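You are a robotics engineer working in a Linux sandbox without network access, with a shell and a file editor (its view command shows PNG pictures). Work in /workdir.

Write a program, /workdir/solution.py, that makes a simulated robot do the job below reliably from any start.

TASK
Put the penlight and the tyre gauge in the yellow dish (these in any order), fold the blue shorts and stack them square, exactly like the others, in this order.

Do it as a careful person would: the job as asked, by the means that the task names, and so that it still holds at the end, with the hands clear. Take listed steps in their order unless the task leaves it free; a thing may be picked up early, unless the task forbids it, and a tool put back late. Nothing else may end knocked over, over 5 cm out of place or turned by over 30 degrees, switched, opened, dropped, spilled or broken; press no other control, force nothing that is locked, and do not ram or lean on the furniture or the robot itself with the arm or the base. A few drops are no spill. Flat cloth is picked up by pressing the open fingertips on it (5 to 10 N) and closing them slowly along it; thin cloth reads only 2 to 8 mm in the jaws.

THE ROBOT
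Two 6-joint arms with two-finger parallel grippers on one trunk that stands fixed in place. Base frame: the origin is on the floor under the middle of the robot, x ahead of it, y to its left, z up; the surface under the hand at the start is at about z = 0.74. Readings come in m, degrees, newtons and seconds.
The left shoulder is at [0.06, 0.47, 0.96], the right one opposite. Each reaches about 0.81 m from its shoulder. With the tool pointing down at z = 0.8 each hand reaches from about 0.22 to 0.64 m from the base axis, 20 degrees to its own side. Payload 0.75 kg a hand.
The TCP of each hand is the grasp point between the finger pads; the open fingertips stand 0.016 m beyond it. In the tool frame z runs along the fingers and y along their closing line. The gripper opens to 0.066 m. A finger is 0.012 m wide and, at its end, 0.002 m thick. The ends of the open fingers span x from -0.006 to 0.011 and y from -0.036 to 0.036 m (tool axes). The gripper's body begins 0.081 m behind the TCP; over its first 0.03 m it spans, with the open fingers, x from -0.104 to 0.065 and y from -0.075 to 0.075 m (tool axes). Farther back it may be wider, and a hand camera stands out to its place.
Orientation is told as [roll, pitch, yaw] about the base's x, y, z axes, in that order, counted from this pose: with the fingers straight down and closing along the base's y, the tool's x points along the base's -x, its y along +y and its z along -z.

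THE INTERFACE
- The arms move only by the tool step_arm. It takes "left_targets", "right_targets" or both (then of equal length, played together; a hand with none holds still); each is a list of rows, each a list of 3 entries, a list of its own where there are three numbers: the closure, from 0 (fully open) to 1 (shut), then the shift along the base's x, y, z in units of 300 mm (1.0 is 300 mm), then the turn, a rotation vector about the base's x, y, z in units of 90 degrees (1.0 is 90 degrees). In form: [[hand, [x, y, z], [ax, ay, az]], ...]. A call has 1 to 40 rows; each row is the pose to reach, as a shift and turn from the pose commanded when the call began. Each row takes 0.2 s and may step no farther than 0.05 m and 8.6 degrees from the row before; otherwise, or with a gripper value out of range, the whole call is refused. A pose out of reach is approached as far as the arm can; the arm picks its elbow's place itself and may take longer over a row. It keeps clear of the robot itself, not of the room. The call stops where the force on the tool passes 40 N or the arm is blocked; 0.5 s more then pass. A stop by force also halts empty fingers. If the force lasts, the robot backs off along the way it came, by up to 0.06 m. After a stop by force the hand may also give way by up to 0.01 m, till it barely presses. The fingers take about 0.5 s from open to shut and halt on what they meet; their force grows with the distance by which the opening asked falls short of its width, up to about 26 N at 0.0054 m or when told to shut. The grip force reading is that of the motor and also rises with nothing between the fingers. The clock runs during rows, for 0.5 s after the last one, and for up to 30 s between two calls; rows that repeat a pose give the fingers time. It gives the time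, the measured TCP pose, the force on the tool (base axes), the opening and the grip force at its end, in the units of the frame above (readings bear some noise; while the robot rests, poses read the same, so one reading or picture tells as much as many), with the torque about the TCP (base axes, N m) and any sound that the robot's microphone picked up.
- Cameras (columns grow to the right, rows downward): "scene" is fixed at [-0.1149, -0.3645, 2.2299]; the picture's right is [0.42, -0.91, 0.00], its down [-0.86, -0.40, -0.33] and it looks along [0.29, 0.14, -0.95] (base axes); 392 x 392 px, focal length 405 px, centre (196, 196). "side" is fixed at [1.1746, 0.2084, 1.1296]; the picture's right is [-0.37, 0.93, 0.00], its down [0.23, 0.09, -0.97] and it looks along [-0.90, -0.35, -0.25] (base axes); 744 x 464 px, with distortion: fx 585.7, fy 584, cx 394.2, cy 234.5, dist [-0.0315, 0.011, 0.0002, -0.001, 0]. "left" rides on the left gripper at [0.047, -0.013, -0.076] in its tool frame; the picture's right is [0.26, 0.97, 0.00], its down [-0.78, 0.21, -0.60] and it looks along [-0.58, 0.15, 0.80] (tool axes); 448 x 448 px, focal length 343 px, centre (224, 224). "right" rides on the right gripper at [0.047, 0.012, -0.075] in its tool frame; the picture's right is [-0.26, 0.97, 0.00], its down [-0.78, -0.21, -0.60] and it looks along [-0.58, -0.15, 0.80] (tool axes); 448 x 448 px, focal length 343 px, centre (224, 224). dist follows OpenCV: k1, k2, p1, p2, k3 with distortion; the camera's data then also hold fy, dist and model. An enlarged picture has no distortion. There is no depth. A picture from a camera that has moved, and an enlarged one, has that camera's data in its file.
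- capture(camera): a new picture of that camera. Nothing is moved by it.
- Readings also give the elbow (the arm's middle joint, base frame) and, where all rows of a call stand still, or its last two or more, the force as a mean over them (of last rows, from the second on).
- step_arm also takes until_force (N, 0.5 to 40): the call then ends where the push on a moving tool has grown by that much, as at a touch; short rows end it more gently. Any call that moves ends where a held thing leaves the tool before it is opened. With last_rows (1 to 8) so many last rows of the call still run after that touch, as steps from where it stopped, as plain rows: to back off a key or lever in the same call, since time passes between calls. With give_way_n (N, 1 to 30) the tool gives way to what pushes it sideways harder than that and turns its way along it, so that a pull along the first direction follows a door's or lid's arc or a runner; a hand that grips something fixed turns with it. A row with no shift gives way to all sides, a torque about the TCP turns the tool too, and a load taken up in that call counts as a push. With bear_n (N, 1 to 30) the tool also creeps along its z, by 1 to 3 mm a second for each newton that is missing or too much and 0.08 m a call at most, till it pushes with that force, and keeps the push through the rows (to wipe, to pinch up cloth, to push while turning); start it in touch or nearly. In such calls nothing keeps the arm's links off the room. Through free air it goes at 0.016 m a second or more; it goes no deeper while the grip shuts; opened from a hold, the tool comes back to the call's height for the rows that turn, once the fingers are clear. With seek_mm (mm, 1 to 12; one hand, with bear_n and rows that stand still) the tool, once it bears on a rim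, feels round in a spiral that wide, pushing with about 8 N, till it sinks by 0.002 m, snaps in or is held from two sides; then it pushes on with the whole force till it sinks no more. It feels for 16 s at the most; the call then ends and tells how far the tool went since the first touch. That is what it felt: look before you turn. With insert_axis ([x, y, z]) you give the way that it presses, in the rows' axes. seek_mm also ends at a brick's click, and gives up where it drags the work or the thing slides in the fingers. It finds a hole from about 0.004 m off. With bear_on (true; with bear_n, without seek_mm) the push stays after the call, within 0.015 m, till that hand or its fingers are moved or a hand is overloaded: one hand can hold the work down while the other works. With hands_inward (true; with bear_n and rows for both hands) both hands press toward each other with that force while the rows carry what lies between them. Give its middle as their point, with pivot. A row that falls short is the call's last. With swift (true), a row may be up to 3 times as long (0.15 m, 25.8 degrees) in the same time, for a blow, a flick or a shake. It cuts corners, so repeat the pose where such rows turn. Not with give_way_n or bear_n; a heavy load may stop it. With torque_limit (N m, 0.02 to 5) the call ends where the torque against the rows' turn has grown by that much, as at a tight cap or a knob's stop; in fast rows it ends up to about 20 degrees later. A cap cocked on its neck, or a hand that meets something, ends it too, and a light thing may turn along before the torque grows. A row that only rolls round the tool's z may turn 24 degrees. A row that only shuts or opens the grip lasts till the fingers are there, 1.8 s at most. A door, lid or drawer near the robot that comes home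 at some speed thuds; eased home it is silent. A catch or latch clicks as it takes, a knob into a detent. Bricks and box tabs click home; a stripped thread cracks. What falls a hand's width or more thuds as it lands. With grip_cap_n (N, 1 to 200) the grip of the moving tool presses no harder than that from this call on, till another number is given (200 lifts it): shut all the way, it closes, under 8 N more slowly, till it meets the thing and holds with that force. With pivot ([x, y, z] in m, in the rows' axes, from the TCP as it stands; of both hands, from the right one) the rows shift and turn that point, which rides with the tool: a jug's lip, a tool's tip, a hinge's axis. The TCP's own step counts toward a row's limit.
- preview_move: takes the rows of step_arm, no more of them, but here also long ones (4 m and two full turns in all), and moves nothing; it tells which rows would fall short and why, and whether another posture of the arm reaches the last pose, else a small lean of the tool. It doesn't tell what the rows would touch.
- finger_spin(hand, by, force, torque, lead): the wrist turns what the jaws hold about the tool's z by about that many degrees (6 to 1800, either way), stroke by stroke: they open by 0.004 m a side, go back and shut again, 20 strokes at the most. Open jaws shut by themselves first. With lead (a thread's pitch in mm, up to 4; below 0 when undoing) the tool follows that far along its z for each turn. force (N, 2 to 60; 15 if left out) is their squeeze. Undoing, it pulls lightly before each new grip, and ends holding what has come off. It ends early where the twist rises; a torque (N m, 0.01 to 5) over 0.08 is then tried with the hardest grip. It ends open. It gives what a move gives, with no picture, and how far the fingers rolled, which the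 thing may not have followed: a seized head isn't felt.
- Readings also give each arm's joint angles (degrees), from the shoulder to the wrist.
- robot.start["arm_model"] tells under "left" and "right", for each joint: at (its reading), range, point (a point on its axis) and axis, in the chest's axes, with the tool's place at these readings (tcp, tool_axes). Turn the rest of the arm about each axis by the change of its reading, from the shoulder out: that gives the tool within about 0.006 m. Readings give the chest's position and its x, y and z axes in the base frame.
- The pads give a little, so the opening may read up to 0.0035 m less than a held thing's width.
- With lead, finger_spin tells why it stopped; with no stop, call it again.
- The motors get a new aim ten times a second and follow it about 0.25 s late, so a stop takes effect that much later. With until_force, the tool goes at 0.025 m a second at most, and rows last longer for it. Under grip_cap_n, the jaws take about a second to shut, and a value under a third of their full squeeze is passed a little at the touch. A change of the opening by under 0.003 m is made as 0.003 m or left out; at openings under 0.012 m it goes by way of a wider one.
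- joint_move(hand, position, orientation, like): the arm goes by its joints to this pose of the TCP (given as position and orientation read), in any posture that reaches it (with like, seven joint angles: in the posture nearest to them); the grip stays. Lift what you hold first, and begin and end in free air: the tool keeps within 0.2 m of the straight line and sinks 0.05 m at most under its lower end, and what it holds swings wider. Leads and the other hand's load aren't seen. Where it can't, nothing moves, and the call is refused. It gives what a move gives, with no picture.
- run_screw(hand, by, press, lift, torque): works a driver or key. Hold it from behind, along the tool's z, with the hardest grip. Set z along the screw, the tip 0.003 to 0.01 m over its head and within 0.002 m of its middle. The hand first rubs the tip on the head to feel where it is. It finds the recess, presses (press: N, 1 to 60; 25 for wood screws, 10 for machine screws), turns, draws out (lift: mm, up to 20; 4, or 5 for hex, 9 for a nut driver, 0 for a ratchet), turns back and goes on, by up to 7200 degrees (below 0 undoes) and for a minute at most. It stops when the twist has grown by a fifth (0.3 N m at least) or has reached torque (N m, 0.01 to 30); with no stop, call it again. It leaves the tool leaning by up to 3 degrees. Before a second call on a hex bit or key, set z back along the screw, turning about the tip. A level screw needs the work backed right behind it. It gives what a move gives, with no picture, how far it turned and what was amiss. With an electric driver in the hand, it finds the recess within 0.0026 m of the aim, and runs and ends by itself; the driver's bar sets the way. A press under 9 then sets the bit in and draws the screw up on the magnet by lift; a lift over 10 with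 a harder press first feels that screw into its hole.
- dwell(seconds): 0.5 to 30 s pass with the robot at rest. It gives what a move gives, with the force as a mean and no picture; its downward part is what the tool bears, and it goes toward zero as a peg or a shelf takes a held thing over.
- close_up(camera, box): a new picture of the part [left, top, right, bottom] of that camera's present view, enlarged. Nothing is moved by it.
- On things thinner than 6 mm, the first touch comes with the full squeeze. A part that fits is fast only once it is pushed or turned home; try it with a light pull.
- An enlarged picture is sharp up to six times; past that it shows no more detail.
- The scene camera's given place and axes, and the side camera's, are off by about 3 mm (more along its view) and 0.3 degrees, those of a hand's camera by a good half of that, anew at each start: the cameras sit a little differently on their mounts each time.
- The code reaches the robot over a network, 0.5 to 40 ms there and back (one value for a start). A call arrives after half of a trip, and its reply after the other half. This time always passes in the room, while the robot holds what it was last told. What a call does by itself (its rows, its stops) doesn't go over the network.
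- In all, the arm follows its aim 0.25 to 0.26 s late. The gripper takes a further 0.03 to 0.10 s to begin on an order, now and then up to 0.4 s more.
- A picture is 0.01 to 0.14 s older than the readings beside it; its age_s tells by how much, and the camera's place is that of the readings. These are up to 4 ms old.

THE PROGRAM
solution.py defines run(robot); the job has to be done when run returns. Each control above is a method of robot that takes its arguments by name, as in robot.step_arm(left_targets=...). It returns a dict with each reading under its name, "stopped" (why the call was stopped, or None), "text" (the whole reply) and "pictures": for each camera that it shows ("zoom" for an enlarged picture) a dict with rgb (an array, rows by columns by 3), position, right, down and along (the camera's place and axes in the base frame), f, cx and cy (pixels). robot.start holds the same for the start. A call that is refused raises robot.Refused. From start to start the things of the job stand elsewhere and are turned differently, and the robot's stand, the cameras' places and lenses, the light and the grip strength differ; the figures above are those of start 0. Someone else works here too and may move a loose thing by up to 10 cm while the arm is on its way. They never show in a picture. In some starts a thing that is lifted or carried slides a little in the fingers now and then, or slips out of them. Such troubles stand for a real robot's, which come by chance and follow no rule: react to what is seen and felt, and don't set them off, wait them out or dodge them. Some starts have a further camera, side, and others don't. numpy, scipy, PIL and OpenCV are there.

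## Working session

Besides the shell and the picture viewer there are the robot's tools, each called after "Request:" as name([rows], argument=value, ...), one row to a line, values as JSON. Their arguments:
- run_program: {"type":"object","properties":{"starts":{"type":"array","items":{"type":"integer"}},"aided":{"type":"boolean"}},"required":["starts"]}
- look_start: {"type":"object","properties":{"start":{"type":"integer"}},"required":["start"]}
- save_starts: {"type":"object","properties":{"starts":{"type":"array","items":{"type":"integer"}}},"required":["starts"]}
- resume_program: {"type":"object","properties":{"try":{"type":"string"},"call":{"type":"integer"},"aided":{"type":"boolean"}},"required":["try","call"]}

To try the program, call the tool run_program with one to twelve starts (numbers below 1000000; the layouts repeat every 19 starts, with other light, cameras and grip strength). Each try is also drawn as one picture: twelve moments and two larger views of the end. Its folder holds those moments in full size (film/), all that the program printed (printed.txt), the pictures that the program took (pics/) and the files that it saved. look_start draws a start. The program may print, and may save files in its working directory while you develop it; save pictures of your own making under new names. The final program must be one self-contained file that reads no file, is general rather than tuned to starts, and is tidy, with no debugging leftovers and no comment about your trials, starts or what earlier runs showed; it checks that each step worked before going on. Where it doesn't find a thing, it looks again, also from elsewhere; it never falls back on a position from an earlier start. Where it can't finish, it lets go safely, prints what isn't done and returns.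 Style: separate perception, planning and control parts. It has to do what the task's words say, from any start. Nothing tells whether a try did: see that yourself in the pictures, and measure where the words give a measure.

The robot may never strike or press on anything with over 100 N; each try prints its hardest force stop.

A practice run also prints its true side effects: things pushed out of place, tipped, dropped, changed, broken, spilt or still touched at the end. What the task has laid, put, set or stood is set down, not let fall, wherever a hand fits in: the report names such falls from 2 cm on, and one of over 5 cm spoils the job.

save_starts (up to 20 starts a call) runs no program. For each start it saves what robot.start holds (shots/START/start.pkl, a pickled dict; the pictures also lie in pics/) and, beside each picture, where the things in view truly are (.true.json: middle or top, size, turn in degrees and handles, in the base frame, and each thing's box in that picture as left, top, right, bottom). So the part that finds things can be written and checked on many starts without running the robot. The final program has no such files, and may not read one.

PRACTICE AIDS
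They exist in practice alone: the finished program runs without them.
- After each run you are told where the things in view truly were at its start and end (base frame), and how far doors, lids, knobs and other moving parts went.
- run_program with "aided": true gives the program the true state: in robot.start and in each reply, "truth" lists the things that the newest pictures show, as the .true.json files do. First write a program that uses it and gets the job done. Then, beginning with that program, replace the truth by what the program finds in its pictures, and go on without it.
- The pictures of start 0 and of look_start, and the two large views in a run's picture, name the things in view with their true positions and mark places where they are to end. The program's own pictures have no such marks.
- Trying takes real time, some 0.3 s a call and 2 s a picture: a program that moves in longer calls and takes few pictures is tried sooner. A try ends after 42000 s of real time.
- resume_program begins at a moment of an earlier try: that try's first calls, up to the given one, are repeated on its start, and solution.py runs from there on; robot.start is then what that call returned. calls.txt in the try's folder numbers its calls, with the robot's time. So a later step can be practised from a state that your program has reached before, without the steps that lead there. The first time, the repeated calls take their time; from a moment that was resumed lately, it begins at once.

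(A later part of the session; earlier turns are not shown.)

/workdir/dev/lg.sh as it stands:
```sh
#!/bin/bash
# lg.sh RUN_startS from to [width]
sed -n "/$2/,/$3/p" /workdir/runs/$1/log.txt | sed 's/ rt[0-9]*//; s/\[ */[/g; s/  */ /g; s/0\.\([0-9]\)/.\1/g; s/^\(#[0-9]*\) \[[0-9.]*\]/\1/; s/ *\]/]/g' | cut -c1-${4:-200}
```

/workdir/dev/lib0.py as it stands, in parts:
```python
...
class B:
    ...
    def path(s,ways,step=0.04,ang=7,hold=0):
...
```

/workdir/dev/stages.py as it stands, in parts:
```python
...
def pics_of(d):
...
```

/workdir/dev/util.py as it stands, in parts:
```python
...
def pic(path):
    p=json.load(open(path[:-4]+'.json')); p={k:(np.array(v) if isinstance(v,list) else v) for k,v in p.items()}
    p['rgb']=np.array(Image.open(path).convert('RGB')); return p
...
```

```bash
cd /workdir && for s in 122 132 114 119; do echo == $s; dev/lg.sh 031_start$s '^STAGE hung' 'STAGE line\|SETBACK' 150 | grep -v "_roll_level\|_bear\|park<\|capture\|stretch\|lay<\|release<\|withdraw"; done
```

```text
== 122
STAGE hung
#154 close_up scene cloth [[.397, .206, .755], [.4, -.206, .742], [.674, -.115, .743], [.664, .158, .741]] neck [.583, .009, .76] open .55 top .793
 = inner_hem_corners [[.4, -.009], [.394, .023]]
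#155 hover<take_hems | r [.407 .002 .833] e[-5 -4 13] F[0 1 1] o.066 g0 y6 t12
 = inner_hem_corners [[.408, -.019], [.407, .012]]
#157 press<take_hems | r [.421 -.003 .764] e[-5 -2 13] F[1 1 1] o.066 g0 y6 t12
#162 take_hems<halve | r [.421 -.001 .758] e[-2 1 22] F[-2 -2 9] o.0418 g1 y6 t14
#163 take_hems<halve | r [.415 -.01 .765] e[-8 -5 -13] F[4 6 -2] o.0414 g0 y7 t12
#164 take_hems<halve | r [.421 -.007 .794] e[-9 -9 -19] F[-1 0 -2] o.0414 g0 y7 t12
#165 hover<take_hems | r [.414 -.01 .806] e[-8 -6 -13] F[4 5 -1] o.066 g0 y1 t11
 = inner_hem_corners [[.402, -.009], [.401, -.004]]
#167 press<pinch | r [.419 -.003 .764] e[-4 -1 13] F[0 1 1] o.066 g0 y0 t12
#173 shut<pinch | r [.418 -.001 .758] e[0 3 26] F[-2 -5 12] o.0037 g30 y1 t14
#174 pinch<xp | r [.41 -.009 .781] e[-8 -9 -17] F[0 0 -2] o.0037 g29 y1 t12
#175 draw_waist_near<halve | r [.238 .039 .903] e[-2 -5 -17] F[0 0 -5] o.0037 g29 y0 t2
#176 close_up scene cloth [[.191, .151, .687], [.199, .141, .68], [.33, -.086, .65], [.431, .092, .741]] neck [.287, -.017, .748] open .31 top .915
 = far_edge F([.452 .067] -4.6)
#177 hover<take_waist_middle | l [.423 .073 .823] e[-1 4 3] F[-2 3 2] o.0455 g0 y-5 t8
#178 press<pinch | l [.426 .067 .76] e[1 1 7] F[-2 2 8] o.0452 g0 y-5 t7
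#183 shut<pinch | l [.426 .067 .76] e[3 -2 11] F[2 -2 15] o.0083 g21 y-5 t8
#184 pinch<xp | l [.419 .074 .766] e[-7 7 -19] F[-1 0 -1] o.0045 g29 y-5 t9
STAGE line
== 132
STAGE hung
#168 close_up scene cloth [[.245, .167, .761], [.263, -.269, .742], [.709, -.194, .752], [.69, .134, .742]] neck [.68, -.032, .741] open .85 top .779
 = inner_hem_corners [[.264, -.08], [.252, -.028]]
#169 hover<take_hems | r [.272 -.061 .827] e[-4 -7 7] F[0 -1 1] o.066 g0 y11 t1
 = inner_hem_corners [[.257, -.078], [.252, -.023]]
#171 press<take_hems | r [.271 -.051 .764] e[-4 -5 10] F[0 1 1] o.066 g0 y11 t1
#176 take_hems<halve | r [.272 -.053 .76] e[-3 -5 18] F[-2 -3 12] o.0252 g0 y11 t2
#177 take_hems<halve | r [.266 -.062 .77] e[-10 -15 -12] F[1 0 -2] o.0254 g1 y11 t1
#178 take_hems<halve | r [.272 -.049 .798] e[-10 -14 -14] F[0 0 -2] o.0257 g0 y11 t1
#179 hover<take_hems | r [.267 -.058 .811] e[-6 -8 -9] F[2 4 -1] o.066 g0 y0 t2
 = inner_hem_corners [[.246, -.064], [.252, -.046]]
#181 press<pinch | r [.266 -.053 .765] e[-4 -3 10] F[0 1 2] o.066 g0 y0 t1
#186 shut<pinch | r [.268 -.055 .76] e[-1 -2 18] F[-1 -3 16] o.0036 g6 y0 t3
#187 shut<pinch | r [.268 -.055 .76] e[-1 -1 18] F[-2 -3 15] o.0067 g0 y0 t2
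#188 shut<pinch | r [.268 -.055 .76] e[-1 -1 18] F[-1 -4 15] o.0024 g22 y0 t2
#189 pinch<xp | r [.263 -.067 .787] e[-6 -11 -13] F[-1 -1 -3] o.0024 g22 y0 t1
#190 press<put_back | r [.267 -.052 .765] e[-3 -5 8] F[0 0 1] o.0024 g21 y0 t1
#192 put_back<take_hems | r [.268 -.049 .76] e[-3 -2 13] F[0 1 9] o.0502 g0 y0 t2
#193 put_back<take_hems | r [.26 -.063 .802] e[-6 -7 -8] F[3 5 -1] o.0504 g0 y-0 t1
#194 hover<take_hems | r [.259 -.066 .808] e[-8 -11 -12] F[0 -1 -2] o.0655 g0 y-6 t3
 = inner_hem_corners None
#196 press<pinch | r [.266 -.051 .763] e[-6 -4 9] F[0 0 2] o.0655 g0 y-5 t1
#201 shut<pinch | r [.269 -.052 .76] e[-2 0 16] F[-1 -3 13] o.0036 g25 y-6 t2
#202 pinch<xp | r [.263 -.063 .787] e[-5 -10 -13] F[1 1 -2] o.0034 g25 y-6 t1
#203 draw_waist_near<halve | r [.237 -.017 .905] e[-3 -7 -15] F[0 -2 -3] o.0034 g25 y-6 t3
#204 close_up scene cloth [[.18, .098, .758], [.188, -.113, .742], [.606, -.204, .766], [.635, .136, .753]] neck [.639, -.048, .742] open .69 top .916
 = far_edge F([.636 -.037] -5.1)
#205 draw_waist_near<halve | r [.237 -.017 .952] e[-3 -7 -18] F[-1 -1 -4] o.0034 g25 y-6 t3
#206 close_up scene cloth [[.151, .051, .749], [.19, -.052, .755], [.569, -.203, .766], [.597, .139, .753]] neck [.608, -.047, .742] open .6 top .962
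 = far_edge F([.605 .006] 34.0)
#207 draw_waist_near<halve | r [.238 -.015 .993] e[-2 -5 -17] F[0 0 -4] o.0034 g25 y-6 t3
#208 close_up scene cloth [[.185, -.008, .752], [.209, -.011, .796], [.539, -.199, .766], [.563, .14, .753]] neck [.583, -.046, .742] open .51 top 1.0
 = far_edge F([.583 -.015] 29.7)
#209 draw_waist_near<halve | r [.238 -.013 1.035] e[-2 -3 -5] F[-1 -5 -4] o.0034 g25 y-6 t2
#210 close_up scene cloth [[.209, -.044, .794], [.224, -.035, .838], [.497, -.194, .767], [.518, .139, .753]] neck [.551, -.044, .741] open .44 top 1.
 = far_edge F([.293 -.035] -3.6)
SETBACK only one leg is held
== 114
STAGE hung
#143 close_up scene cloth [[.27, .154, .742], [.261, -.252, .752], [.698, -.184, .741], [.692, .126, .741]] neck [.669, -.034, .742] open .81 top .774
 = inner_hem_corners [[.268, -.072], [.264, -.03]]
#144 hover<take_hems | r [.284 -.053 .828] e[0 -3 8] F[0 0 2] o.0659 g0 y4 t1
 = inner_hem_corners [[.269, -.075], [.274, -.034]]
#146 press<take_hems | r [.288 -.053 .763] e[-2 0 9] F[-1 0 4] o.0659 g0 y4 t1
#151 take_hems<halve | r [.29 -.055 .762] e[1 -1 14] F[0 -4 13] o.0315 g1 y4 t2
#152 take_hems<halve | r [.284 -.063 .773] e[-5 -9 -14] F[1 0 -2] o.0339 g0 y4 t1
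#153 take_hems<halve | r [.288 -.055 .798] e[-6 -10 -15] F[0 -1 -2] o.0339 g0 y4 t1
#154 hover<take_hems | r [.288 -.059 .809] e[-1 -5 -11] F[2 4 -2] o.0659 g0 y0 t1
 = inner_hem_corners [[.266, -.064], [.28, -.059]]
#156 press<pinch | r [.289 -.061 .763] e[-3 -2 9] F[-1 0 3] o.0659 g0 y0 t1
#161 shut<pinch | r [.292 -.059 .762] e[1 4 17] F[-1 0 13] o.0112 g20 y-0 t1
#162 pinch<xp | r [.286 -.07 .786] e[-5 -11 -15] F[1 1 -1] o.0076 g12 y-0 t3
#163 draw_waist_near<halve | r [.24 -.016 .9] e[0 -6 -20] F[0 0 -2] o.0076 g13 y0 t2
#164 close_up scene cloth [[.204, .112, .735], [.199, -.093, .691], [.6, -.208, .741], [.653, .122, .742]] neck [.614, -.045, .742] open .68 top .903
 = far_edge F([.627 -.052] -11.3)
#165 draw_waist_near<halve | r [.241 -.013 .949] e[1 -3 -21] F[1 0 -2] o.0076 g13 y0 t2
#166 close_up scene cloth [[.183, .063, .721], [.198, -.008, .721], [.563, -.209, .741], [.625, .128, .745]] neck [.589, -.045, .742] open .59 top .95
 = far_edge F([.596 -.049] -11.9)
#167 draw_waist_near<halve | r [.241 -.011 .988] e[1 -1 -22] F[1 0 -3] o.0076 g12 y0 t3
#168 close_up scene cloth [[.168, .017, .747], [.19, .011, .755], [.541, -.208, .741], [.593, .133, .746]] neck [.563, -.042, .742] open .54 top .991
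 = far_edge F([.563 -.045] -1.2)
#169 draw_waist_near<halve | r [.241 -.01 1.029] e[1 0 -11] F[-1 -2 -2] o.0071 g12 y-0 t1
#170 close_up scene cloth [[.228, .069, .651], [.217, .029, .766], [.49, -.205, .741], [.591, .13, .749]] neck [.539, -.045, .742] open .5 top 1.023
 = far_edge F([.535 -.048] -18.7)
#171 hover<take_waist_middle | l [.493 -.029 .814] e[-4 6 -2] F[-2 4 1] o.0447 g0 y-19 t39
#172 press<pinch | l [.5 -.037 .761] e[0 2 17] F[-4 6 12] o.0447 g0 y-19 t41
#176 shut<pinch | l [.497 -.035 .762] e[-1 -1 18] F[-3 4 11] o.0077 g19 y-19 t41
#177 pinch<xp | l [.491 -.028 .764] e[-6 7 -23] F[4 -5 -2] o.0059 g14 y-20 t39
STAGE line
== 119
STAGE hung
#163 close_up scene cloth [[.257, .151, .757], [.238, -.204, .747], [.693, -.184, .76], [.7, .157, .745]] neck [.699, -.031, .741] open .71 top .783
 = inner_hem_corners [[.264, -.043], [.25, -.003]]
#164 hover<take_hems | r [.273 -.026 .833] e[-2 -3 13] F[-2 -2 1] o.0655 g0 y13 t2
 = inner_hem_corners [[.275, -.051], [.258, .002]]
#166 press<take_hems | r [.282 -.02 .769] e[-4 2 16] F[0 2 2] o.0655 g0 y13 t1
#172 take_hems<halve | r [.285 -.022 .76] e[-2 6 24] F[0 2 13] o.0245 g3 y13 t1
#173 take_hems<halve | r [.28 -.034 .769] e[-6 -4 -7] F[2 5 -2] o.0238 g0 y13 t4
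#174 take_hems<halve | r [.283 -.029 .796] e[-8 -8 -11] F[0 -1 -3] o.0238 g0 y13 t5
#175 hover<take_hems | r [.279 -.029 .813] e[-6 -4 -7] F[2 5 -3] o.0659 g0 y0 t3
 = inner_hem_corners [[.256, -.029], [.256, -.026]]
#177 press<pinch | r [.275 -.024 .768] e[-2 0 14] F[1 1 1] o.0659 g0 y-0 t1
#182 shut<pinch | r [.276 -.024 .76] e[-1 3 21] F[1 0 10] o.0043 g33 y-0 t1
#183 pinch<xp | r [.271 -.033 .789] e[-6 -9 -11] F[1 -1 -3] o.0043 g33 y-0 t3
#184 draw_waist_near<halve | r [.237 -.005 .906] e[-3 -4 -14] F[0 -1 -4] o.0043 g33 y-0 t4
#185 close_up scene cloth [[.171, .041, .763], [.166, -.034, .756], [.587, -.184, .761], [.605, .152, .751]] neck [.629, -.037, .741] open .5 top .913
 = far_edge F([.615 -.024] -2.9)
#186 draw_waist_near<halve | r [.239 -.002 .956] e[-1 -1 -14] F[1 -1 -4] o.0043 g33 y-0 t4
#187 close_up scene cloth [[.149, .03, .738], [.172, .008, .766], [.551, -.182, .76], [.581, .151, .744]] neck [.597, -.035, .742] open .49 top .963
 = far_edge F([.585 -.019] -1.7)
#188 draw_waist_near<halve | r [.239 0. 1.002] e[-1 1 -8] F[0 -3 -4] o.0043 g33 y-0 t4
#189 close_up scene cloth [[.169, -.018, .764], [.18, -.03, .791], [.491, -.178, .76], [.56, .148, .745]] neck [.555, -.039, .742] open .41 top 1.008
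 = far_edge F([.546 -.021] -8.0)
#190 hover<take_waist_middle | l [.503 -.011 .807] e[-3 4 -9] F[-2 4 1] o.0446 g0 y-13 t39
#191 press<pinch | l [.512 -.021 .762] e[3 -4 17] F[-6 6 16] o.0446 g0 y-13 t41
#195 shut<pinch | l [.507 -.017 .762] e[5 -5 17] F[-3 3 15] o.004 g32 y-13 t42
#196 pinch<xp | l [.503 -.012 .762] e[-5 5 -24] F[-1 3 1] o.0036 g31 y-13 t39
#197 press<put_back | l [.512 -.02 .762] e[1 -2 11] F[-5 5 13] o.0036 g32 y-13 t41
#198 put_back<pinch | l [.513 -.021 .761] e[3 -3 11] F[-4 5 13] o.0439 g0 y-13 t41
#199 put_back<pinch | l [.503 -.009 .773] e[-3 6 -33] F[5 -6 -2] o.045 g0 y-13 t38
#200 press<pinch | l [.502 -.02 .761] e[3 -3 18] F[-5 6 17] o.045 g0 y-13 t41
#201 shut<pinch | l [.505 -.023 .762] e[6 -5 19] F[0 0 14] o.0047 g27 y-13 t42
#202 pinch<xp | l [.5 -.018 .763] e[-5 5 -24] F[-2 1 2] o.0043 g27 y-13 t39
STAGE line
```

```bash
cd /workdir; ls runs | sed 's/_start.*//' | uniq -c | tr '\n' ' '
```

```text
      1 002       1 003       4 004       1 005       1 006      10 007       8 008       8 009       8 010       8 011       1 012       1 013       1 014       1 015       1 016       1 017       1 018      12 019      12 020      12 021      12 022       4 023      12 024      12 025       3 026       4 027      12 028       1 029       1 030      12 031 
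```

```bash
cd /workdir && cat src/b_perception.py
```

```text
# ----------------------------------------------------------------------------
# Perception
# ----------------------------------------------------------------------------

Table = namedtuple("Table", "near left right front")
Look = namedtuple("Look", "colour height length width")

LOOKS = {
    "penlight": Look("red", 0.018, 0.066, 0.024),
    "tyre gauge": Look("green", 0.016, 0.069, 0.024),
    "dish": Look("yellow", 0.025, 0.150, 0.104),
}
TRAY_HEIGHT = 0.045

COLOURS = {
    "blue": lambda red, green, blue: blue - red > 0.16 * (blue + 10),
    "red": lambda red, green, blue: red > 1.65 * np.maximum(green, blue) + 5,
    "green": lambda red, green, blue: green > 1.17 * np.maximum(red, blue) + 3,
    "yellow": lambda red, green, blue: (blue < 0.66 * np.minimum(red, green)) & (green > 0.6 * red) & (red > 80),
}
# Corners of a wedge that encloses a finger, from its inner face in the tool frame.
FINGER = np.array([(x, y, z) for z, xs, ys in ((0.017, (-0.007, 0.012), (-0.001, 0.004)),
                                               (-0.055, (-0.028, 0.028), (-0.001, 0.028))) for x in xs for y in ys])
HELD_THING = np.array([(x, y, z) for x in (-0.05, 0.05) for y in (-0.015, 0.015) for z in (-0.006, 0.016)])


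def project(picture, points):
    """Pixels (column, row) of points in the base frame, and their depths."""
    offset = np.asarray(points, float) - picture["position"]
    depth = offset @ picture["along"]
    scale = picture["f"] / np.maximum(depth, 1e-3)
    return np.stack([picture["cx"] + scale * (offset @ picture["right"]),
                     picture["cy"] + scale * (offset @ picture["down"])], -1), depth


def gripper_silhouette(picture, position, axes, opening, holding):
    """The pixels of a hand camera's picture that its own fingers cover, and the thing that they hold."""
    covered = np.zeros(picture["rgb"].shape[:2], np.uint8)
    for corners in [(FINGER + (0, opening / 2, 0)) * (1, side, 1) for side in (1, -1)] + [HELD_THING] * holding:
        pixels, _ = project(picture, position + corners @ axes.T)
        cv2.fillConvexPoly(covered, cv2.convexHull(pixels.astype(np.int32)), 1)
    return covered


class TopView:
    """A picture laid out on a level plane; columns run along x and rows along y."""

    def __init__(self, picture, centre, half, z=TABLE, cell=0.002, covered=None):
        self.picture, self.cell, self.z = picture, cell, z
        self.eye = np.asarray(picture["position"])
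        self.centre = np.asarray(centre, float)[:2]
        self.origin = self.centre - half
        steps = np.arange(int(2 * half / cell) + 1) * cell
        xs, ys = np.meshgrid(self.origin[0] + steps, self.origin[1] + steps)
        self.points = np.stack([xs, ys], -1)
        pixels, depth = project(picture, np.stack([xs, ys, np.full_like(xs, z)], -1))
        pixels = (pixels - 0.5).astype(np.float32)
        rows, columns = picture["rgb"].shape[:2]
        self.framed = (depth > 0.02) & (pixels >= 0).all(-1) & (pixels <= (columns - 1, rows - 1)).all(-1)
        self.seen = self.framed if covered is None else self.framed & (cv2.remap(covered, pixels, None, cv2.INTER_NEAREST) == 0)
        self.rgb = cv2.remap(picture["rgb"].astype(np.float32), pixels, None, cv2.INTER_LINEAR,
                             borderMode=cv2.BORDER_REPLICATE)
        self.channels = np.moveaxis(cv2.GaussianBlur(self.rgb, (0, 0), 0.8), -1, 0)

    def world(self, pixels):
        return self.origin + np.asarray(pixels, float) * self.cell

    def pixels(self, points):
        return (np.asarray(points, float)[..., :2] - self.origin) / self.cell

    def sample(self, image, points):
        columns, rows = np.moveaxis(np.clip(np.rint(self.pixels(points)).astype(int), 0, len(image) - 1), -1, 0)
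        return image[rows, columns]

    def coloured(self, colour):
        return COLOURS[colour](*self.channels) & self.seen

    def warmth(self):
        red, _, blue = self.channels
        return (red - blue) / (red + blue + 10)

    def within(self, point, radius):
        return np.linalg.norm(self.points - np.asarray(point)[:2], axis=-1) < radius

    def grown(self, mask, margin):
        """The mask, widened by a margin or narrowed by a negative one."""
        if margin < 0:
            return ndimage.distance_transform_edt(mask) * self.cell > -margin
        return ndimage.distance_transform_edt(~mask) * self.cell <= margin if mask.any() else mask

    def area(self, mask):
        return mask.sum() * self.cell ** 2

    def beneath(self, depth):
        """Where the points at this depth under the plane appear."""
        return self.points + (self.eye[:2] - self.points) * depth / (self.eye[2] - self.z + depth)

    def behind(self, z):
        """What the view's points hide, or show, on the plane at another height."""
        return self.points + (self.points - self.eye[:2]) * (self.z - z) / (self.eye[2] - self.z)

    def top_face(self, mask, height):
        """The silhouette of an upright thing without the sides that the camera sees."""
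        return mask & self.sample(mask | ~self.seen, self.beneath(height))

    def box(self, mask):
        """The smallest rectangle round a patch, headed along its length."""
        centre, sides, angle = cv2.minAreaRect(np.argwhere(mask)[:, ::-1].astype(np.float32))
        frame = Frame(self.world(centre), wrapped(angle + (90 if sides[1] > sides[0] else 0), 180))
        return Box(frame, (max(sides) + 1) * self.cell, (min(sides) + 1) * self.cell)


def largest_patch(mask):
    labels, count = ndimage.label(mask)
    return labels == 1 + np.argmax(np.bincount(labels.ravel())[1:]) if count else mask


def fit_outline(view, mask, corners, guesses, hidden=None):
    """The frame in which an outline best matches a patch, and the mean distance between their edges."""
    clear = view.grown(view.seen if hidden is None else view.seen & ~hidden, -3 * view.cell)
    edge = (mask ^ ndimage.binary_erosion(mask)) & clear
    if not edge.any():
        return guesses[0], np.inf
    gaps = ndimage.distance_transform_edt(~edge) * view.cell * np.where(mask, -1, 1) - view.cell / 2
    outline = along_outline(corners)
    middle = outline.mean(axis=0)

    def misfit(pose, shown):
        points = Frame(pose[:2], pose[2] * 500).world(outline[shown] - middle)
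        return ndimage.map_coordinates(gaps, view.pixels(points).T[::-1], order=1, mode="nearest")

    def refined(frame):
        for _ in range(3):
            shown = view.sample(clear, frame.world(outline))
            if shown.sum() < 10:
                return frame, np.inf
            guess = np.array([*frame.world(middle), frame.angle / 500])
            fit = optimize.least_squares(lambda pose: np.append(misfit(pose, shown), 0.3 * (pose - guess)), guess,
                                         loss="soft_l1", f_scale=0.003, x_scale=0.01, max_nfev=25)
            frame = Frame(Frame(fit.x[:2], fit.x[2] * 500).world(-middle), wrapped(fit.x[2] * 500))
        return frame, float(np.abs(fit.fun).mean())

    return min(map(refined, guesses), key=lambda result: result[1])


def table_patch(view):
    """The table's top, with all that stands on it, and the warmth of its colour."""
    warmth, brightness = view.warmth(), view.channels[0]
    ahead = view.seen & view.within((0.55, 0.0), 0.35) & (warmth > 0.04)
    usual = np.median(warmth[ahead])
    bare = view.seen & (np.abs(warmth - usual) < 0.5 * usual) & (brightness > 0.6 * np.median(brightness[ahead]))
    bare = largest_patch(view.grown(bare, -0.015))
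    hull = cv2.convexHull(np.argwhere(view.grown(bare, 0.015))[:, ::-1].astype(np.int32))
    return cv2.fillConvexPoly(np.zeros(bare.shape, np.uint8), hull, 1) > 0, usual


def find_thing(view, name, allowed=True):
    """The rectangle round a thing that is known by its colour, or None unless it shows as a whole."""
    look = LOOKS[name]
    mask = view.coloured(look.colour) & allowed
    mask = mask & largest_patch(view.grown(mask, 0.006))
    mask = view.top_face(ndimage.binary_fill_holes(mask), look.height if name == "dish" else 0.0)
    if mask.sum() < 3:
        return None
    box = view.box(mask)
    whole = 0.8 * look.length < box.length < 1.4 * look.length and look.width - 0.012 < box.width < look.width + 0.025
    return box if whole else None


def refind_dish(view, dish):
    """The dish's frame from the hand that holds a thing over it, or None if it has gone."""
    hidden = view.coloured("red") | ndimage.binary_fill_holes(view.coloured("green"))
    shown = view.seen & ~view.grown(hidden, 0.002)
    yellow = COLOURS["yellow"](*view.channels) & view.framed
    evidence = np.where(yellow, 1.0, -1.0 * shown).astype(np.float32)
    pull = 0.002 * np.linalg.norm(view.points - dish.frame.origin, axis=-1) / view.cell ** 2
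    scores = []
    for turn in np.arange(-15, 16, 3.0):
        local = Frame(view.centre, dish.frame.angle + turn).local(view.points)
        inside = (np.abs(local) < (dish.length / 2, dish.width / 2)).all(axis=-1).astype(np.float32)
        score = cv2.filter2D(evidence, -1, inside, borderType=cv2.BORDER_CONSTANT) - pull
        scores.append((score.max(), Frame(view.points.reshape(-1, 2)[np.argmax(score)], dish.frame.angle + turn)))
    score, frame = max(scores, key=lambda entry: entry[0])
    return frame if view.area(yellow) > 0.0006 and score > 0.5 * yellow.sum() - pull.max() / 2 else None


def find_tray(view, table_warmth, on_table, expected=None):
    """The rectangle of the tray's rim, or None."""
    grey = view.seen & on_table & (view.warmth() < 0.6 * table_warmth)
    core = largest_patch(view.grown(ndimage.binary_fill_holes(view.grown(grey, 0.004)), -0.03))
    if not core.any():
        return None
    rim = view.top_face(view.grown(core, 0.026) | ~on_table, TRAY_HEIGHT) & view.grown(core, 0.03)
    box = view.box(rim)
    if expected:
        hidden = view.grown(~on_table, 0.01) | view.grown(view.coloured("blue"), 0.004)
        guesses = [expected.frame, Frame(box.frame.origin, expected.frame.angle)]
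        box = expected._replace(frame=fit_outline(view, rim, rectangle(expected.length, expected.width), guesses, hidden)[0])
    return box if 0.15 < box.width < box.length < 0.4 else None


class Cameras:
    def __init__(self, robot, arms):
        self.robot, self.arms = robot, arms
        self.scene = self.picture("scene")

    def picture(self, camera):
        return self.robot.capture(camera=camera)["pictures"][camera]

    def overview(self):
        return TopView(self.picture("scene"), (0.6, 0.0), 1.1, TABLE + 0.01, 0.004)

    def top_view(self, centre, half, z=TABLE, cell=0.002):
        """The surroundings of a point, from an enlarged scene picture."""
        middle, depth = project(self.scene, at(centre, z))
        size = np.array(self.scene["rgb"].shape[1::-1])
        reach = min(half * self.scene["f"] / depth, size.min() // 2)
        middle = np.clip(middle, reach, size - reach)
        box = [int(value) for value in (*(middle - reach), *(middle + reach))]
        return TopView(self.robot.close_up(camera="scene", box=box)["pictures"]["zoom"], centre, half, z, cell)

    def hand_view(self, hand, centre, half, z=TABLE, cell=0.001, holding=False):
        picture, arms = self.picture(hand), self.arms
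        covered = gripper_silhouette(picture, arms.position(hand), arms.axes(hand), arms.opening(hand), holding)
        return TopView(picture, centre, half, z, cell, covered)
```

```bash
cd /workdir && dev/lg.sh 031_start123 '^STAGE packed' 'STAGE end' 170 | grep -v "_roll_level\|_bear\|park<\|capture\|release<\|withdraw\|lower<" | cut -c1-190 | head -120; python3 dev/stages.py 031_start123 280 4 packed:zoom:0 packed:zoom:-1 fetched:zoom:0 stacked:zoom:0 push:zoom:0 push:zoom:3 push:zoom:4 push:zoom:6 push:zoom:8 push:zoom:10 push:zoom:14 push:zoom:-1
```

```text
STAGE packed
#393 close_up scene cloth [[.41, .09, .743], [.366, .064, .742], [.53, .192, .784], [.529, .172, .75]] neck [.537, .33, .755] open .32 top .787
 = measure_pack (Box(F([.387 .199] 1.4) .315x.306), .013)
#394 close_up scene
 = find_thing dish Box(F([.267 -.417] -9.0) .150x.100)
 = plan_drag [array([.524, -.37]), array([.542, -.32]), array([.375, -.036])]
#395 approach<drag | r [.524 -.373 .839] e[0 -3 6] F[-3 0 1] o.0072 g0 y28 t1
#396 press<drag | r [.527 -.369 .792] e[3 -2 9] F[1 -1 2] o.0072 g0 y28 t1
#398 drag<slide_pile | r [.373 -.04 .772] e[2 -4 -1] F[-3 -4 1] o.0072 g0 y28 t1
#399 drag<slide_pile | r [.375 -.037 .77] e[2 -4 -3] F[-3 -4 1] o.0072 g0 y28 t1
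#402 close_up scene cloth [[.409, .091, .743], [.365, .065, .742], [.529, .193, .784], [.528, .173, .75]] neck [.537, .331, .755] open .32 top .787
 = pile F([.345 -.143] -.4)
 = plan_drag [array([.479, -.229]), array([.485, -.154]), array([.41, -.08])]
#403 approach<drag | r [.479 -.232 .832] e[0 -3 -1] F[-4 -2 1] o.0072 g0 y38 t1
#404 press<drag | r [.484 -.227 .787] e[4 0 4] F[-1 -1 6] o.0072 g0 y38 t1
#406 drag<slide_pile | r [.419 -.089 .786] e[14 -8 6] F[5 -1 9] o.0079 g2 y38 t1
#407 drag<slide_pile | r [.41 -.08 .786] e[14 -7 6] F[6 -1 10] o.0084 g2 y38 t1
#410 close_up scene
 = pile F([.257 -.021] 7.2)
 = plan_drag [array([.421, -.237]), array([.431, -.232]), array([.441, -.227])]
#411 approach<drag | r [.421 -.239 .84] e[1 -2 7] F[-2 -2 2] o.0072 g0 y33 t1
#412 press<drag | r [.423 -.238 .793] e[3 -2 9] F[2 -1 2] o.0072 g0 y32 t1
#414 drag<slide_pile | r [.437 -.229 .787] e[1 -4 13] F[-6 -4 6] o.0072 g0 y32 t1
#415 drag<slide_pile | r [.441 -.228 .786] e[1 -4 13] F[-8 -6 9] o.0072 g1 y32 t1
#418 close_up scene
 = pile F([.251 -.029] 13.0)
STAGE fetched
#419 hover<lay_on_pile | r [.261 .083 .821] e[5 -4 9] F[0 -2 1] o.0554 g0 y96 t28
#420 press<pinch | r [.257 .087 .766] e[4 -2 13] F[0 0 4] o.0554 g0 y96 t29
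 joints right [66.9, 46.9, .0, 79.9, 24.2, 29.2, -49.5]
 >> right hand OOR: row 6 (row 6: the arm would meet the robot's body; short by .011 m and .0 degrees)
#427 shut<pinch | r [.26 .091 .765] e[6 1 33] F[-2 -4 13] o.0091 g20 y97 t30
#428 pinch<xp | r [.256 .084 .783] e[-3 -7 -7] F[1 5 -3] o.0079 g20 y96 t27
#429 lay_on_pile<w | l [.302 .314 1.075] e[0 -2 -5] F[0 -1 -3] o.0058 g13 y-83 t4 | r [.311 .091 1.067] e[6 4 -13] F[0 1 -3] o.0077 g19 y97 t27
#430 lay_on_pile<w | l [.408 -.018 1.106] e[0 3 -4] F[-3 3 -3] o.0058 g13 y-69 t35 | r [.47 -.236 1.128] e[4 5 18] F[-5 -3 -5] o.0077 g19 y111 t2
#431 stretch<lay_on_pile | l [.405 -.016 1.088] e[0 -8 -21] F[6 -12 2] o.0058 g14 y-69 t34 | r [.473 -.239 1.121] e[3 13 10] F[-5 4 -4] o.0077 g20 y112 t3
#432 stretch<lay_on_pile | l [.405 -.017 1.096] e[-1 -4 -14] F[0 -2 -4] o.0058 g13 y-69 t35 | r [.472 -.24 1.124] e[3 9 14] F[-6 1 -4] o.0077 g20 y112 t3
#433 lay<lay_on_pile | l [.635 .043 1.106] e[-4 -1 -7] F[-6 4 -3] o.0055 g13 y-70 t63 | r [.701 -.177 1.124] e[2 5 11] F[-1 2 -1] o.0077 g20 y112 t57
#435 lay<lay_on_pile | l [.439 -.009 .929] e[-1 -1 -19] F[5 -10 -1] o.0055 g12 y-69 t19 | r [.5 -.23 .946] e[-1 5 -2] F[6 6 -2] o.0077 g19 y111 t4
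#436 close_up scene cloth [[.5, -.253, .777], [.481, -.286, .819], [.668, -.121, .779], [.654, -.141, .747]] neck [.651, .011, .753] open .23 top .964
#437 lay<lay_on_pile | l [.263 -.055 .818] e[1 0 10] F[3 -6 1] o.0055 g13 y-69 t21 | r [.322 -.281 .823] e[0 2 15] F[2 7 -2] o.0077 g19 y111 t3
#438 lay_on_pile<w | l [.262 -.055 .81] e[1 0 11] F[2 -3 3] o.0058 g13 y-69 t22 | r [.324 -.28 .818] e[2 4 25] F[0 6 2] o.0077 g20 y111 t2
#439 lay_on_pile<w | l [.261 -.055 .808] e[0 1 11] F[1 -4 4] o.0058 g13 y-69 t21 | r [.322 -.281 .808] e[1 5 25] F[-1 6 3] o.0077 g20 y111 t2
STAGE stacked
#443 close_up scene cloth [[.454, -.257, .782], [.421, -.297, .779], [.558, -.135, .812], [.575, -.152, .783]] neck [.554, -.004, .781] open .34 top .817
 = overhang .024 811 [-.027 -.311] [.299 -.012]
STAGE push
#445 close_up scene
 = pile F([.233 -.043] 14.7)
#446 close_up scene
 = find_thing dish Box(F([.266 -.417] -9.0) .150x.100)
 = plan_push (right, -9.000, [.03, .0], [.262, -.035], [.254, -.967], .150)
#447 approach<push | r [.255 .001 .867] e[2 -4 16] F[-1 -3 0] o.0074 g0 y59 t20
#452 push<push_stack | r [.29 -.166 .757] e[-4 -4 7] F[1 5 -3] o.007 g0 y59 t21
#453 push<push_stack | r [.298 -.171 .769] e[-4 -9 5] F[-1 0 -3] o.0074 g0 y59 t21
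#454 push<push_stack | r [.296 -.135 .792] e[2 -7 19] F[-2 -4 0] o.0074 g0 y59 t19
#457 close_up scene cloth [[.591, -.28, .782], [.583, -.331, .779], [.617, -.122, .812], [.64, -.128, .783]] neck [.547, -.012, .781] open .34 top .817
 = pile F([.29 -.215] 46.5)
 = plan_push (right, -9.000, [.23, .0], [.449, -.048], [.725, -.688], .150)
#458 approach<push | r [.413 -.031 .858] e[-1 -9 8] F[-2 -5 0] o.0074 g0 y43 t34
#463 push<push_stack | r [.527 -.13 .76] e[-7 -2 1] F[-1 2 1] o.007 g0 y44 t34
#464 push<push_stack | r [.532 -.138 .759] e[-10 -4 -9] F[3 5 -1] o.0072 g0 y44 t33
#465 push<push_stack | r [.511 -.122 .765] e[-5 -12 -13] F[2 3 -3] o.0074 g0 y44 t33
#468 close_up scene cloth [[.578, -.428, .782], [.547, -.47, .779], [.675, -.301, .813], [.692, -.315, .782]] neck [.662, -.169, .781] open .34 top .817
 = pile F([.348 -.221] 17.3)
 = plan_push (right, 9.000, [.07, -.29], [.502, -.477], [-.535, .845], .150)
#469 approach<push | r [.519 -.518 .862] e[-5 -5 12] F[-6 1 1] o.0074 g0 y6 t31
#473 push<push_stack | r [.428 -.372 .757] e[-5 -9 1] F[4 -2 -2] o.007 g0 y5 t32
#474 push<push_stack | r [.427 -.364 .765] e[-8 -9 -4] F[0 -2 -3] o.007 g0 y5 t32
#475 push<push_stack | r [.446 -.387 .781] e[-8 -2 2] F[-1 0 0] o.0074 g0 y5 t31
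#478 close_up scene cloth [[.518, -.342, .782], [.468, -.357, .776], [.672, -.298, .812], [.677, -.32, .782]] neck [.741, -.185, .781] open .34 top .817
 = pile F([.442 -.042] -18.6)
 = plan_push (left, -9.000, [.055, .0], [.494, -.059], [-.319, -.948], .060)
#479 approach<push | l [.497 -.012 .848] e[-3 5 0] F[-3 3 2] o.0074 g0 y-51 t40
#483 push<push_stack | l [.482 -.08 .769] e[-1 9 0] F[-4 7 4] o.0072 g0 y-51 t40
#484 push<push_stack | l [.478 -.088 .768] e[1 9 0] F[-5 8 4] o.0072 g0 y-51 t40
#485 push<push_stack | l [.478 -.062 .762] e[-11 1 -16] F[3 -6 0] o.0072 g0 y-52 t39
#488 close_up scene cloth [[.554, -.395, .782], [.507, -.419, .776], [.697, -.322, .812], [.706, -.343, .782]] neck [.742, -.198, .781] open .33 top .817
 = pile F([.435 -.109] -8.4)
 = plan_push (right, 9.000, [.16, -.29], [.551, -.419], [-.115, .993], .150)
#489 approach<push | r [.551 -.467 .86] e[-4 -5 11] F[-5 0 1] o.0074 g0 y10 t31
#494 push<push_stack | r [.534 -.31 .757] e[-4 -15 1] F[3 -5 4] o.0074 g0 y10 t31
#495 push<push_stack | r [.529 -.294 .758] e[-12 -12 -11] F[-2 -2 -3] o.007 g0 y10 t30
#496 push<push_stack | r [.533 -.321 .767] e[-12 -4 -12] F[0 -1 -2] o.0074 g0 y10 t31
#499 close_up scene cloth [[.546, -.239, .781], [.497, -.257, .776], [.697, -.185, .813], [.703, -.207, .783]] neck [.759, -.068, .781] open .34 top .817
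 = pile F([.46 .056] -14.8)
 = plan_push (left, -9.000, [.105, .0], [.561, .029], [-.497, -.868], .150)
#500 approach<push | l [.569 .074 .847] e[-4 6 -1] F[-4 3 2] o.0074 g0 y-45 t40
#504 push<push_stack | l [.498 -.067 .767] e[-1 10 -1] F[-5 8 3] o.0072 g0 y-45 t40
#505 push<push_stack | l [.49 -.079 .767] e[0 9 -1] F[-5 8 3] o.0072 g0 y-45 t41
#506 push<push_stack | l [.495 -.056 .762] e[-13 1 -17] F[4 -7 0] o.007 g0 y-46 t40
#509 close_up scene cloth [[.602, -.347, .782], [.567, -.386, .776], [.71, -.229, .813], [.726, -.245, .783]] neck [.709, -.097, .781] open .34 top .817
 = pile F([.389 -.124] 12.8)
 = plan_push (right, 9.000, [.1, -.29], [.551, -.385], [-.467, .884], .150)
#510 approach<push | r [.569 -.429 .859] e[-2 -6 9] F[-3 0 0] o.0074 g0 y15 t31
#515 push<push_stack | r [.496 -.289 .756] e[-4 -15 -1] F[5 -2 2] o.0072 g0 y14 t31
#516 push<push_stack | r [.49 -.274 .761] e[-8 -12 -10] F[4 -1 -2] o.007 g0 y14 t31
#517 push<push_stack | r [.502 -.297 .773] e[-12 -5 -7] F[0 0 -1] o.0074 g0 y14 t31
#520 close_up scene cloth [[.553, -.237, .781], [.505, -.252, .776], [.706, -.188, .813], [.712, -.21, .783]] neck [.772, -.073, .782] open .34 top .817
 = pile F([.464 .059] -15.3)
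 = plan_push (left, -9.000, [.105, .0], [.565, .032], [-.505, -.863], .150)
#521 approach<push | l [.572 .076 .848] e[-5 6 0] F[-4 3 0] o.0074 g0 y-45 t40
#525 push<push_stack | l [.497 -.07 .768] e[-2 9 0] F[-5 8 2] o.0074 g0 y-45 t41
#526 push<push_stack | l [.493 -.076 .768] e[1 10 0] F[-4 6 2] o.0072 g0 y-45 t40
#527 push<push_stack | l [.493 -.076 .768] e[3 11 -1] F[-1 4 3] o.0072 g0 y-45 t40
#528 push<push_stack | l [.493 -.076 .768] e[5 12 -1] F[1 3 3] o.007 g0 y-45 t40
#529 push<push_stack | l [.494 -.057 .762] e[-12 2 -17] F[4 -7 1] o.007 g0 y-46 t40
#532 close_up scene cloth [[.618, -.34, .781], [.584, -.378, .776], [.725, -.221, .813], [.741, -.237, .783]] neck [.723, -.089, .781] open .34 top .817
 = pile F([.397 -.126] 15.0)
 = plan_push (right, 9.000, [.16, -.29], [.626, -.365], [-.5, .866], .150)
#533 approach<push | r [.635 -.412 .856] e[-7 -7 8] F[-6 1 1] o.0074 g0 y15 t41
#538 push<push_stack | r [.565 -.282 .757] e[2 -22 0] F[5 -7 3] o.0074 g0 y13 t40
#539 push<push_stack | r [.549 -.252 .758] e[-7 -13 -10] F[4 -1 -2] o.0072 g0 y14 t40
#540 push<push_stack | r [.563 -.275 .77] e[-10 -6 -8] F[-1 0 -1] o.0074 g0 y14 t40
#543 close_up scene cloth [[.581, -.193, .781], [.544, -.229, .776], [.696, -.08, .813], [.71, -.097, .783]] neck [.702, .052, .781] open .34 top .817
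 = pile F([.374 .033] 11.4)
 = plan_push (left, -9.000, [.205, .0], [.575, .073], [-.063, -.998], .100)
#544 approach<push | l [.568 .124 .848] e[-4 7 0] F[-3 2 0] o.0074 g0 y-40 t41
#548 push<push_stack | l [.574 .007 .767] e[3 12 1] F[-5 7 4] o.0072 g0 y-39 t41
#549 push<push_stack | l [.563 -.007 .767] e[2 12 0] F[-5 5 3] o.0072 g0 y-39 t41
```

```bash
cd /workdir && cat dev/lib.py dev/util.py | head -80; cat dev/t_re.py; python3 - <<'E'
exec(open('/workdir/dev/stages.py').read().split("if __name__")[0])
P=pics_of('/workdir/runs/031_start132')
for q in P:
    if q['stage'] in('corner','hung'):
        p=pic(q['file']); print(q['n'],q['cam'],q['stage'],p['rgb'].shape,round(p['f']),os.path.basename(q['file']))
E
ls runs/031_start132 runs/031_start132/pics | head -30
```

```text
import sys,glob,os,json,re; sys.path.insert(0,'/workdir/dev')
from util import load,truth,grid,save,pic
for _f in ['a_geometry','a_plans']+sorted(os.path.basename(x)[:-3] for x in glob.glob('/workdir/src/b_*.py')): exec(open(f'/workdir/src/{_f}.py').read())
np.set_printoptions(precision=3,suppress=True,linewidth=200)
def show(v,mask=None,pts=(),lines=(),txt='',size=None):
    "top view drawn with +x up, +y left"
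    im=np.clip(v.rgb*(240/max(np.percentile(v.rgb,98),100)),0,255).astype(np.uint8)*v.seen[...,None].astype(np.uint8)
    if mask is not None: im[mask^ndimage.binary_erosion(mask)]=(255,255,0)
    im=np.ascontiguousarray(im.transpose(1,0,2)[::-1,::-1]); n=len(im); k=(size or n)/n
    if size: im=cv2.resize(im,(size,size),interpolation=cv2.INTER_AREA if k<1 else cv2.INTER_LINEAR)
    px=lambda p:tuple(int(round(k*(n-0.5-c))) for c in v.pixels(p)[::-1])
    C=[(255,0,0),(0,255,0),(255,0,255),(0,255,255),(255,128,0),(255,255,255)]
    for j,p in enumerate(pts):
        if p is not None:
            for q in np.atleast_2d(p): cv2.circle(im,px(q),3,C[j%6],1)
    for j,l in enumerate(lines): cv2.polylines(im,[np.array([px(p) for p in l])],True,C[j%6],1)
    cv2.putText(im,txt,(2,12),0,0.42,(255,0,0),1); return im
import pickle,json,numpy as np,cv2
from PIL import Image
def load(i): return pickle.load(open(f'/workdir/shots/{i}/start.pkl','rb'))
def truth(i,cam='scene'):
    return {t['name']:t for t in json.load(open(f'/workdir/shots/{i}/pics/000_{cam}.true.json'))['things']}
def project(p,P):
    d=np.asarray(P,float)-np.asarray(p['position'])
    z=d@np.asarray(p['along']); x=d@np.asarray(p['right'])/z; y=d@np.asarray(p['down'])/z
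    if p.get('dist') is not None:
        k1,k2,p1,p2,k3=p['dist']; r=x*x+y*y; k=1+k1*r+k2*r*r+k3*r**3
        x,y=x*k+2*p1*x*y+p2*(r+2*x*x),y*k+p1*(r+2*y*y)+2*p2*x*y
    return np.stack([p['cx']+p['f']*x,p['cy']+p.get('fy',p['f'])*y],-1)
def ortho(p,x0=0.1,x1=1.1,y0=-1.0,y1=0.8,res=0.004,z=0.74):
    xs=np.arange(x1,x0,-res);ys=np.arange(y1,y0,-res)
    X,Y=np.meshgrid(xs,ys,indexing='ij')
    uv=project(p,np.stack([X,Y,np.full_like(X,z)],-1)).astype(np.float32)-0.5
    return cv2.remap(p['rgb'],uv[...,0],uv[...,1],cv2.INTER_CUBIC)
def grid(ims,n):
    H=max(i.shape[0] for i in ims);W=max(i.shape[1] for i in ims)
    ims=[np.pad(i,((0,H-i.shape[0]),(0,W-i.shape[1]),(0,0))) for i in ims]
    while len(ims)%n: ims.append(ims[0]*0)
    return np.vstack([np.hstack(ims[r*n:r*n+n]) for r in range(len(ims)//n)])
def save(im,name): Image.fromarray(im).save(f'/workdir/view/{name}.png')
def pic(path):
    p=json.load(open(path[:-4]+'.json')); p={k:(np.array(v) if isinstance(v,list) else v) for k,v in p.items()}
    p['rgb']=np.array(Image.open(path).convert('RGB')); return p
def back(p,uv,z):
    uv=np.asarray(uv,float); d=p['along']+((uv[...,0:1]-p['cx'])/p['f'])*p['right']+((uv[...,1:2]-p['cy'])/p['f'])*p['down']
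    return p['position']+d*((z-p['position'][2])/d[...,2:3])
exec(open('/workdir/dev/stages.py').read().split("if __name__")[0])
import ast
ims=[]; S=int(sys.argv[2])
for d in runs(sys.argv[1]):
    P=pics_of(d); L=open(d+'/log.txt').read().split('\n'); last=None
    for j,q in enumerate(P):
        m=re.search(r'cloth (\[\[.*\]\]) neck (\[.*?\])',q['line'])
        if m: last=np.array(ast.literal_eval(m[1]))
        if q['stage']=='corner' and q['cam']=='zoom' and not q['after'].startswith('trail') and 'find_tray' not in q['next'] and j+1<len(P) and P[j+1]['cam'] in('left','right') and any(x['stage']=='down' or x['stage']=='hung' for x in P[:j]) or (q['stage']=='corner' and q['cam']=='zoom' and 'find_tray' not in q['next'] and 'find_tray' not in P[j-1]['next'] and not q['after'].startswith('trail')):
            v=zoom_view(pic(q['file']),0.4,TABLE+0.01,0.0015); t=P[j+1]['next'] if j+1<len(P) else ''; m=re.search(r'tip_near \(\[(.*?)\]',t)
            T=np.array([float(x) for x in m[1].split(',')]) if m else None
            ims.append(show(v,pts=[*last,None,T],txt=f"{d.split('start')[1]} #{q['n']} {P[j+1]['cam']}",size=S))
save(grid(ims,int(sys.argv[3])),'a')
111 scene corner (392, 392, 3) 278 130_scene.png
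112 zoom corner (392, 392, 3) 965 131_zoom.png
113 zoom corner (392, 392, 3) 1329 132_zoom.png
115 left corner (448, 448, 3) 343 134_left.png
123 zoom corner (392, 392, 3) 1253 144_zoom.png
126 zoom corner (392, 392, 3) 1253 148_zoom.png
129 zoom corner (392, 392, 3) 1239 152_zoom.png
131 zoom corner (392, 392, 3) 1239 154_zoom.png
133 right corner (448, 448, 3) 343 156_right.png
146 zoom corner (392, 392, 3) 1253 172_zoom.png
149 zoom corner (392, 392, 3) 1253 175_zoom.png
151 right corner (448, 448, 3) 343 178_right.png
168 zoom hung (392, 392, 3) 768 197_zoom.png
170 right hung (448, 448, 3) 343 199_right.png
180 right hung (448, 448, 3) 343 210_right.png
195 right hung (448, 448, 3) 343 227_right.png
204 zoom hung (392, 392, 3) 852 237_zoom.png
206 zoom hung (392, 392, 3) 852 239_zoom.png
208 zoom hung (392, 392, 3) 852 241_zoom.png
210 zoom hung (392, 392, 3) 852 243_zoom.png
runs/031_start132:
calls.txt
film
film.png
log.txt
pics
printed.txt
solution.py

runs/031_start132/pics:
000_left.json
000_left.png
000_right.json
000_right.png
000_scene.json
000_scene.png
000_side.json
000_side.png
002_scene.json
002_scene.png
003_scene.json
003_scene.png
004_scene.json
004_scene.png
005_zoom.json
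005_zoom.png
006_scene.json
006_scene.png
007_zoom.json
007_zoom.png
```

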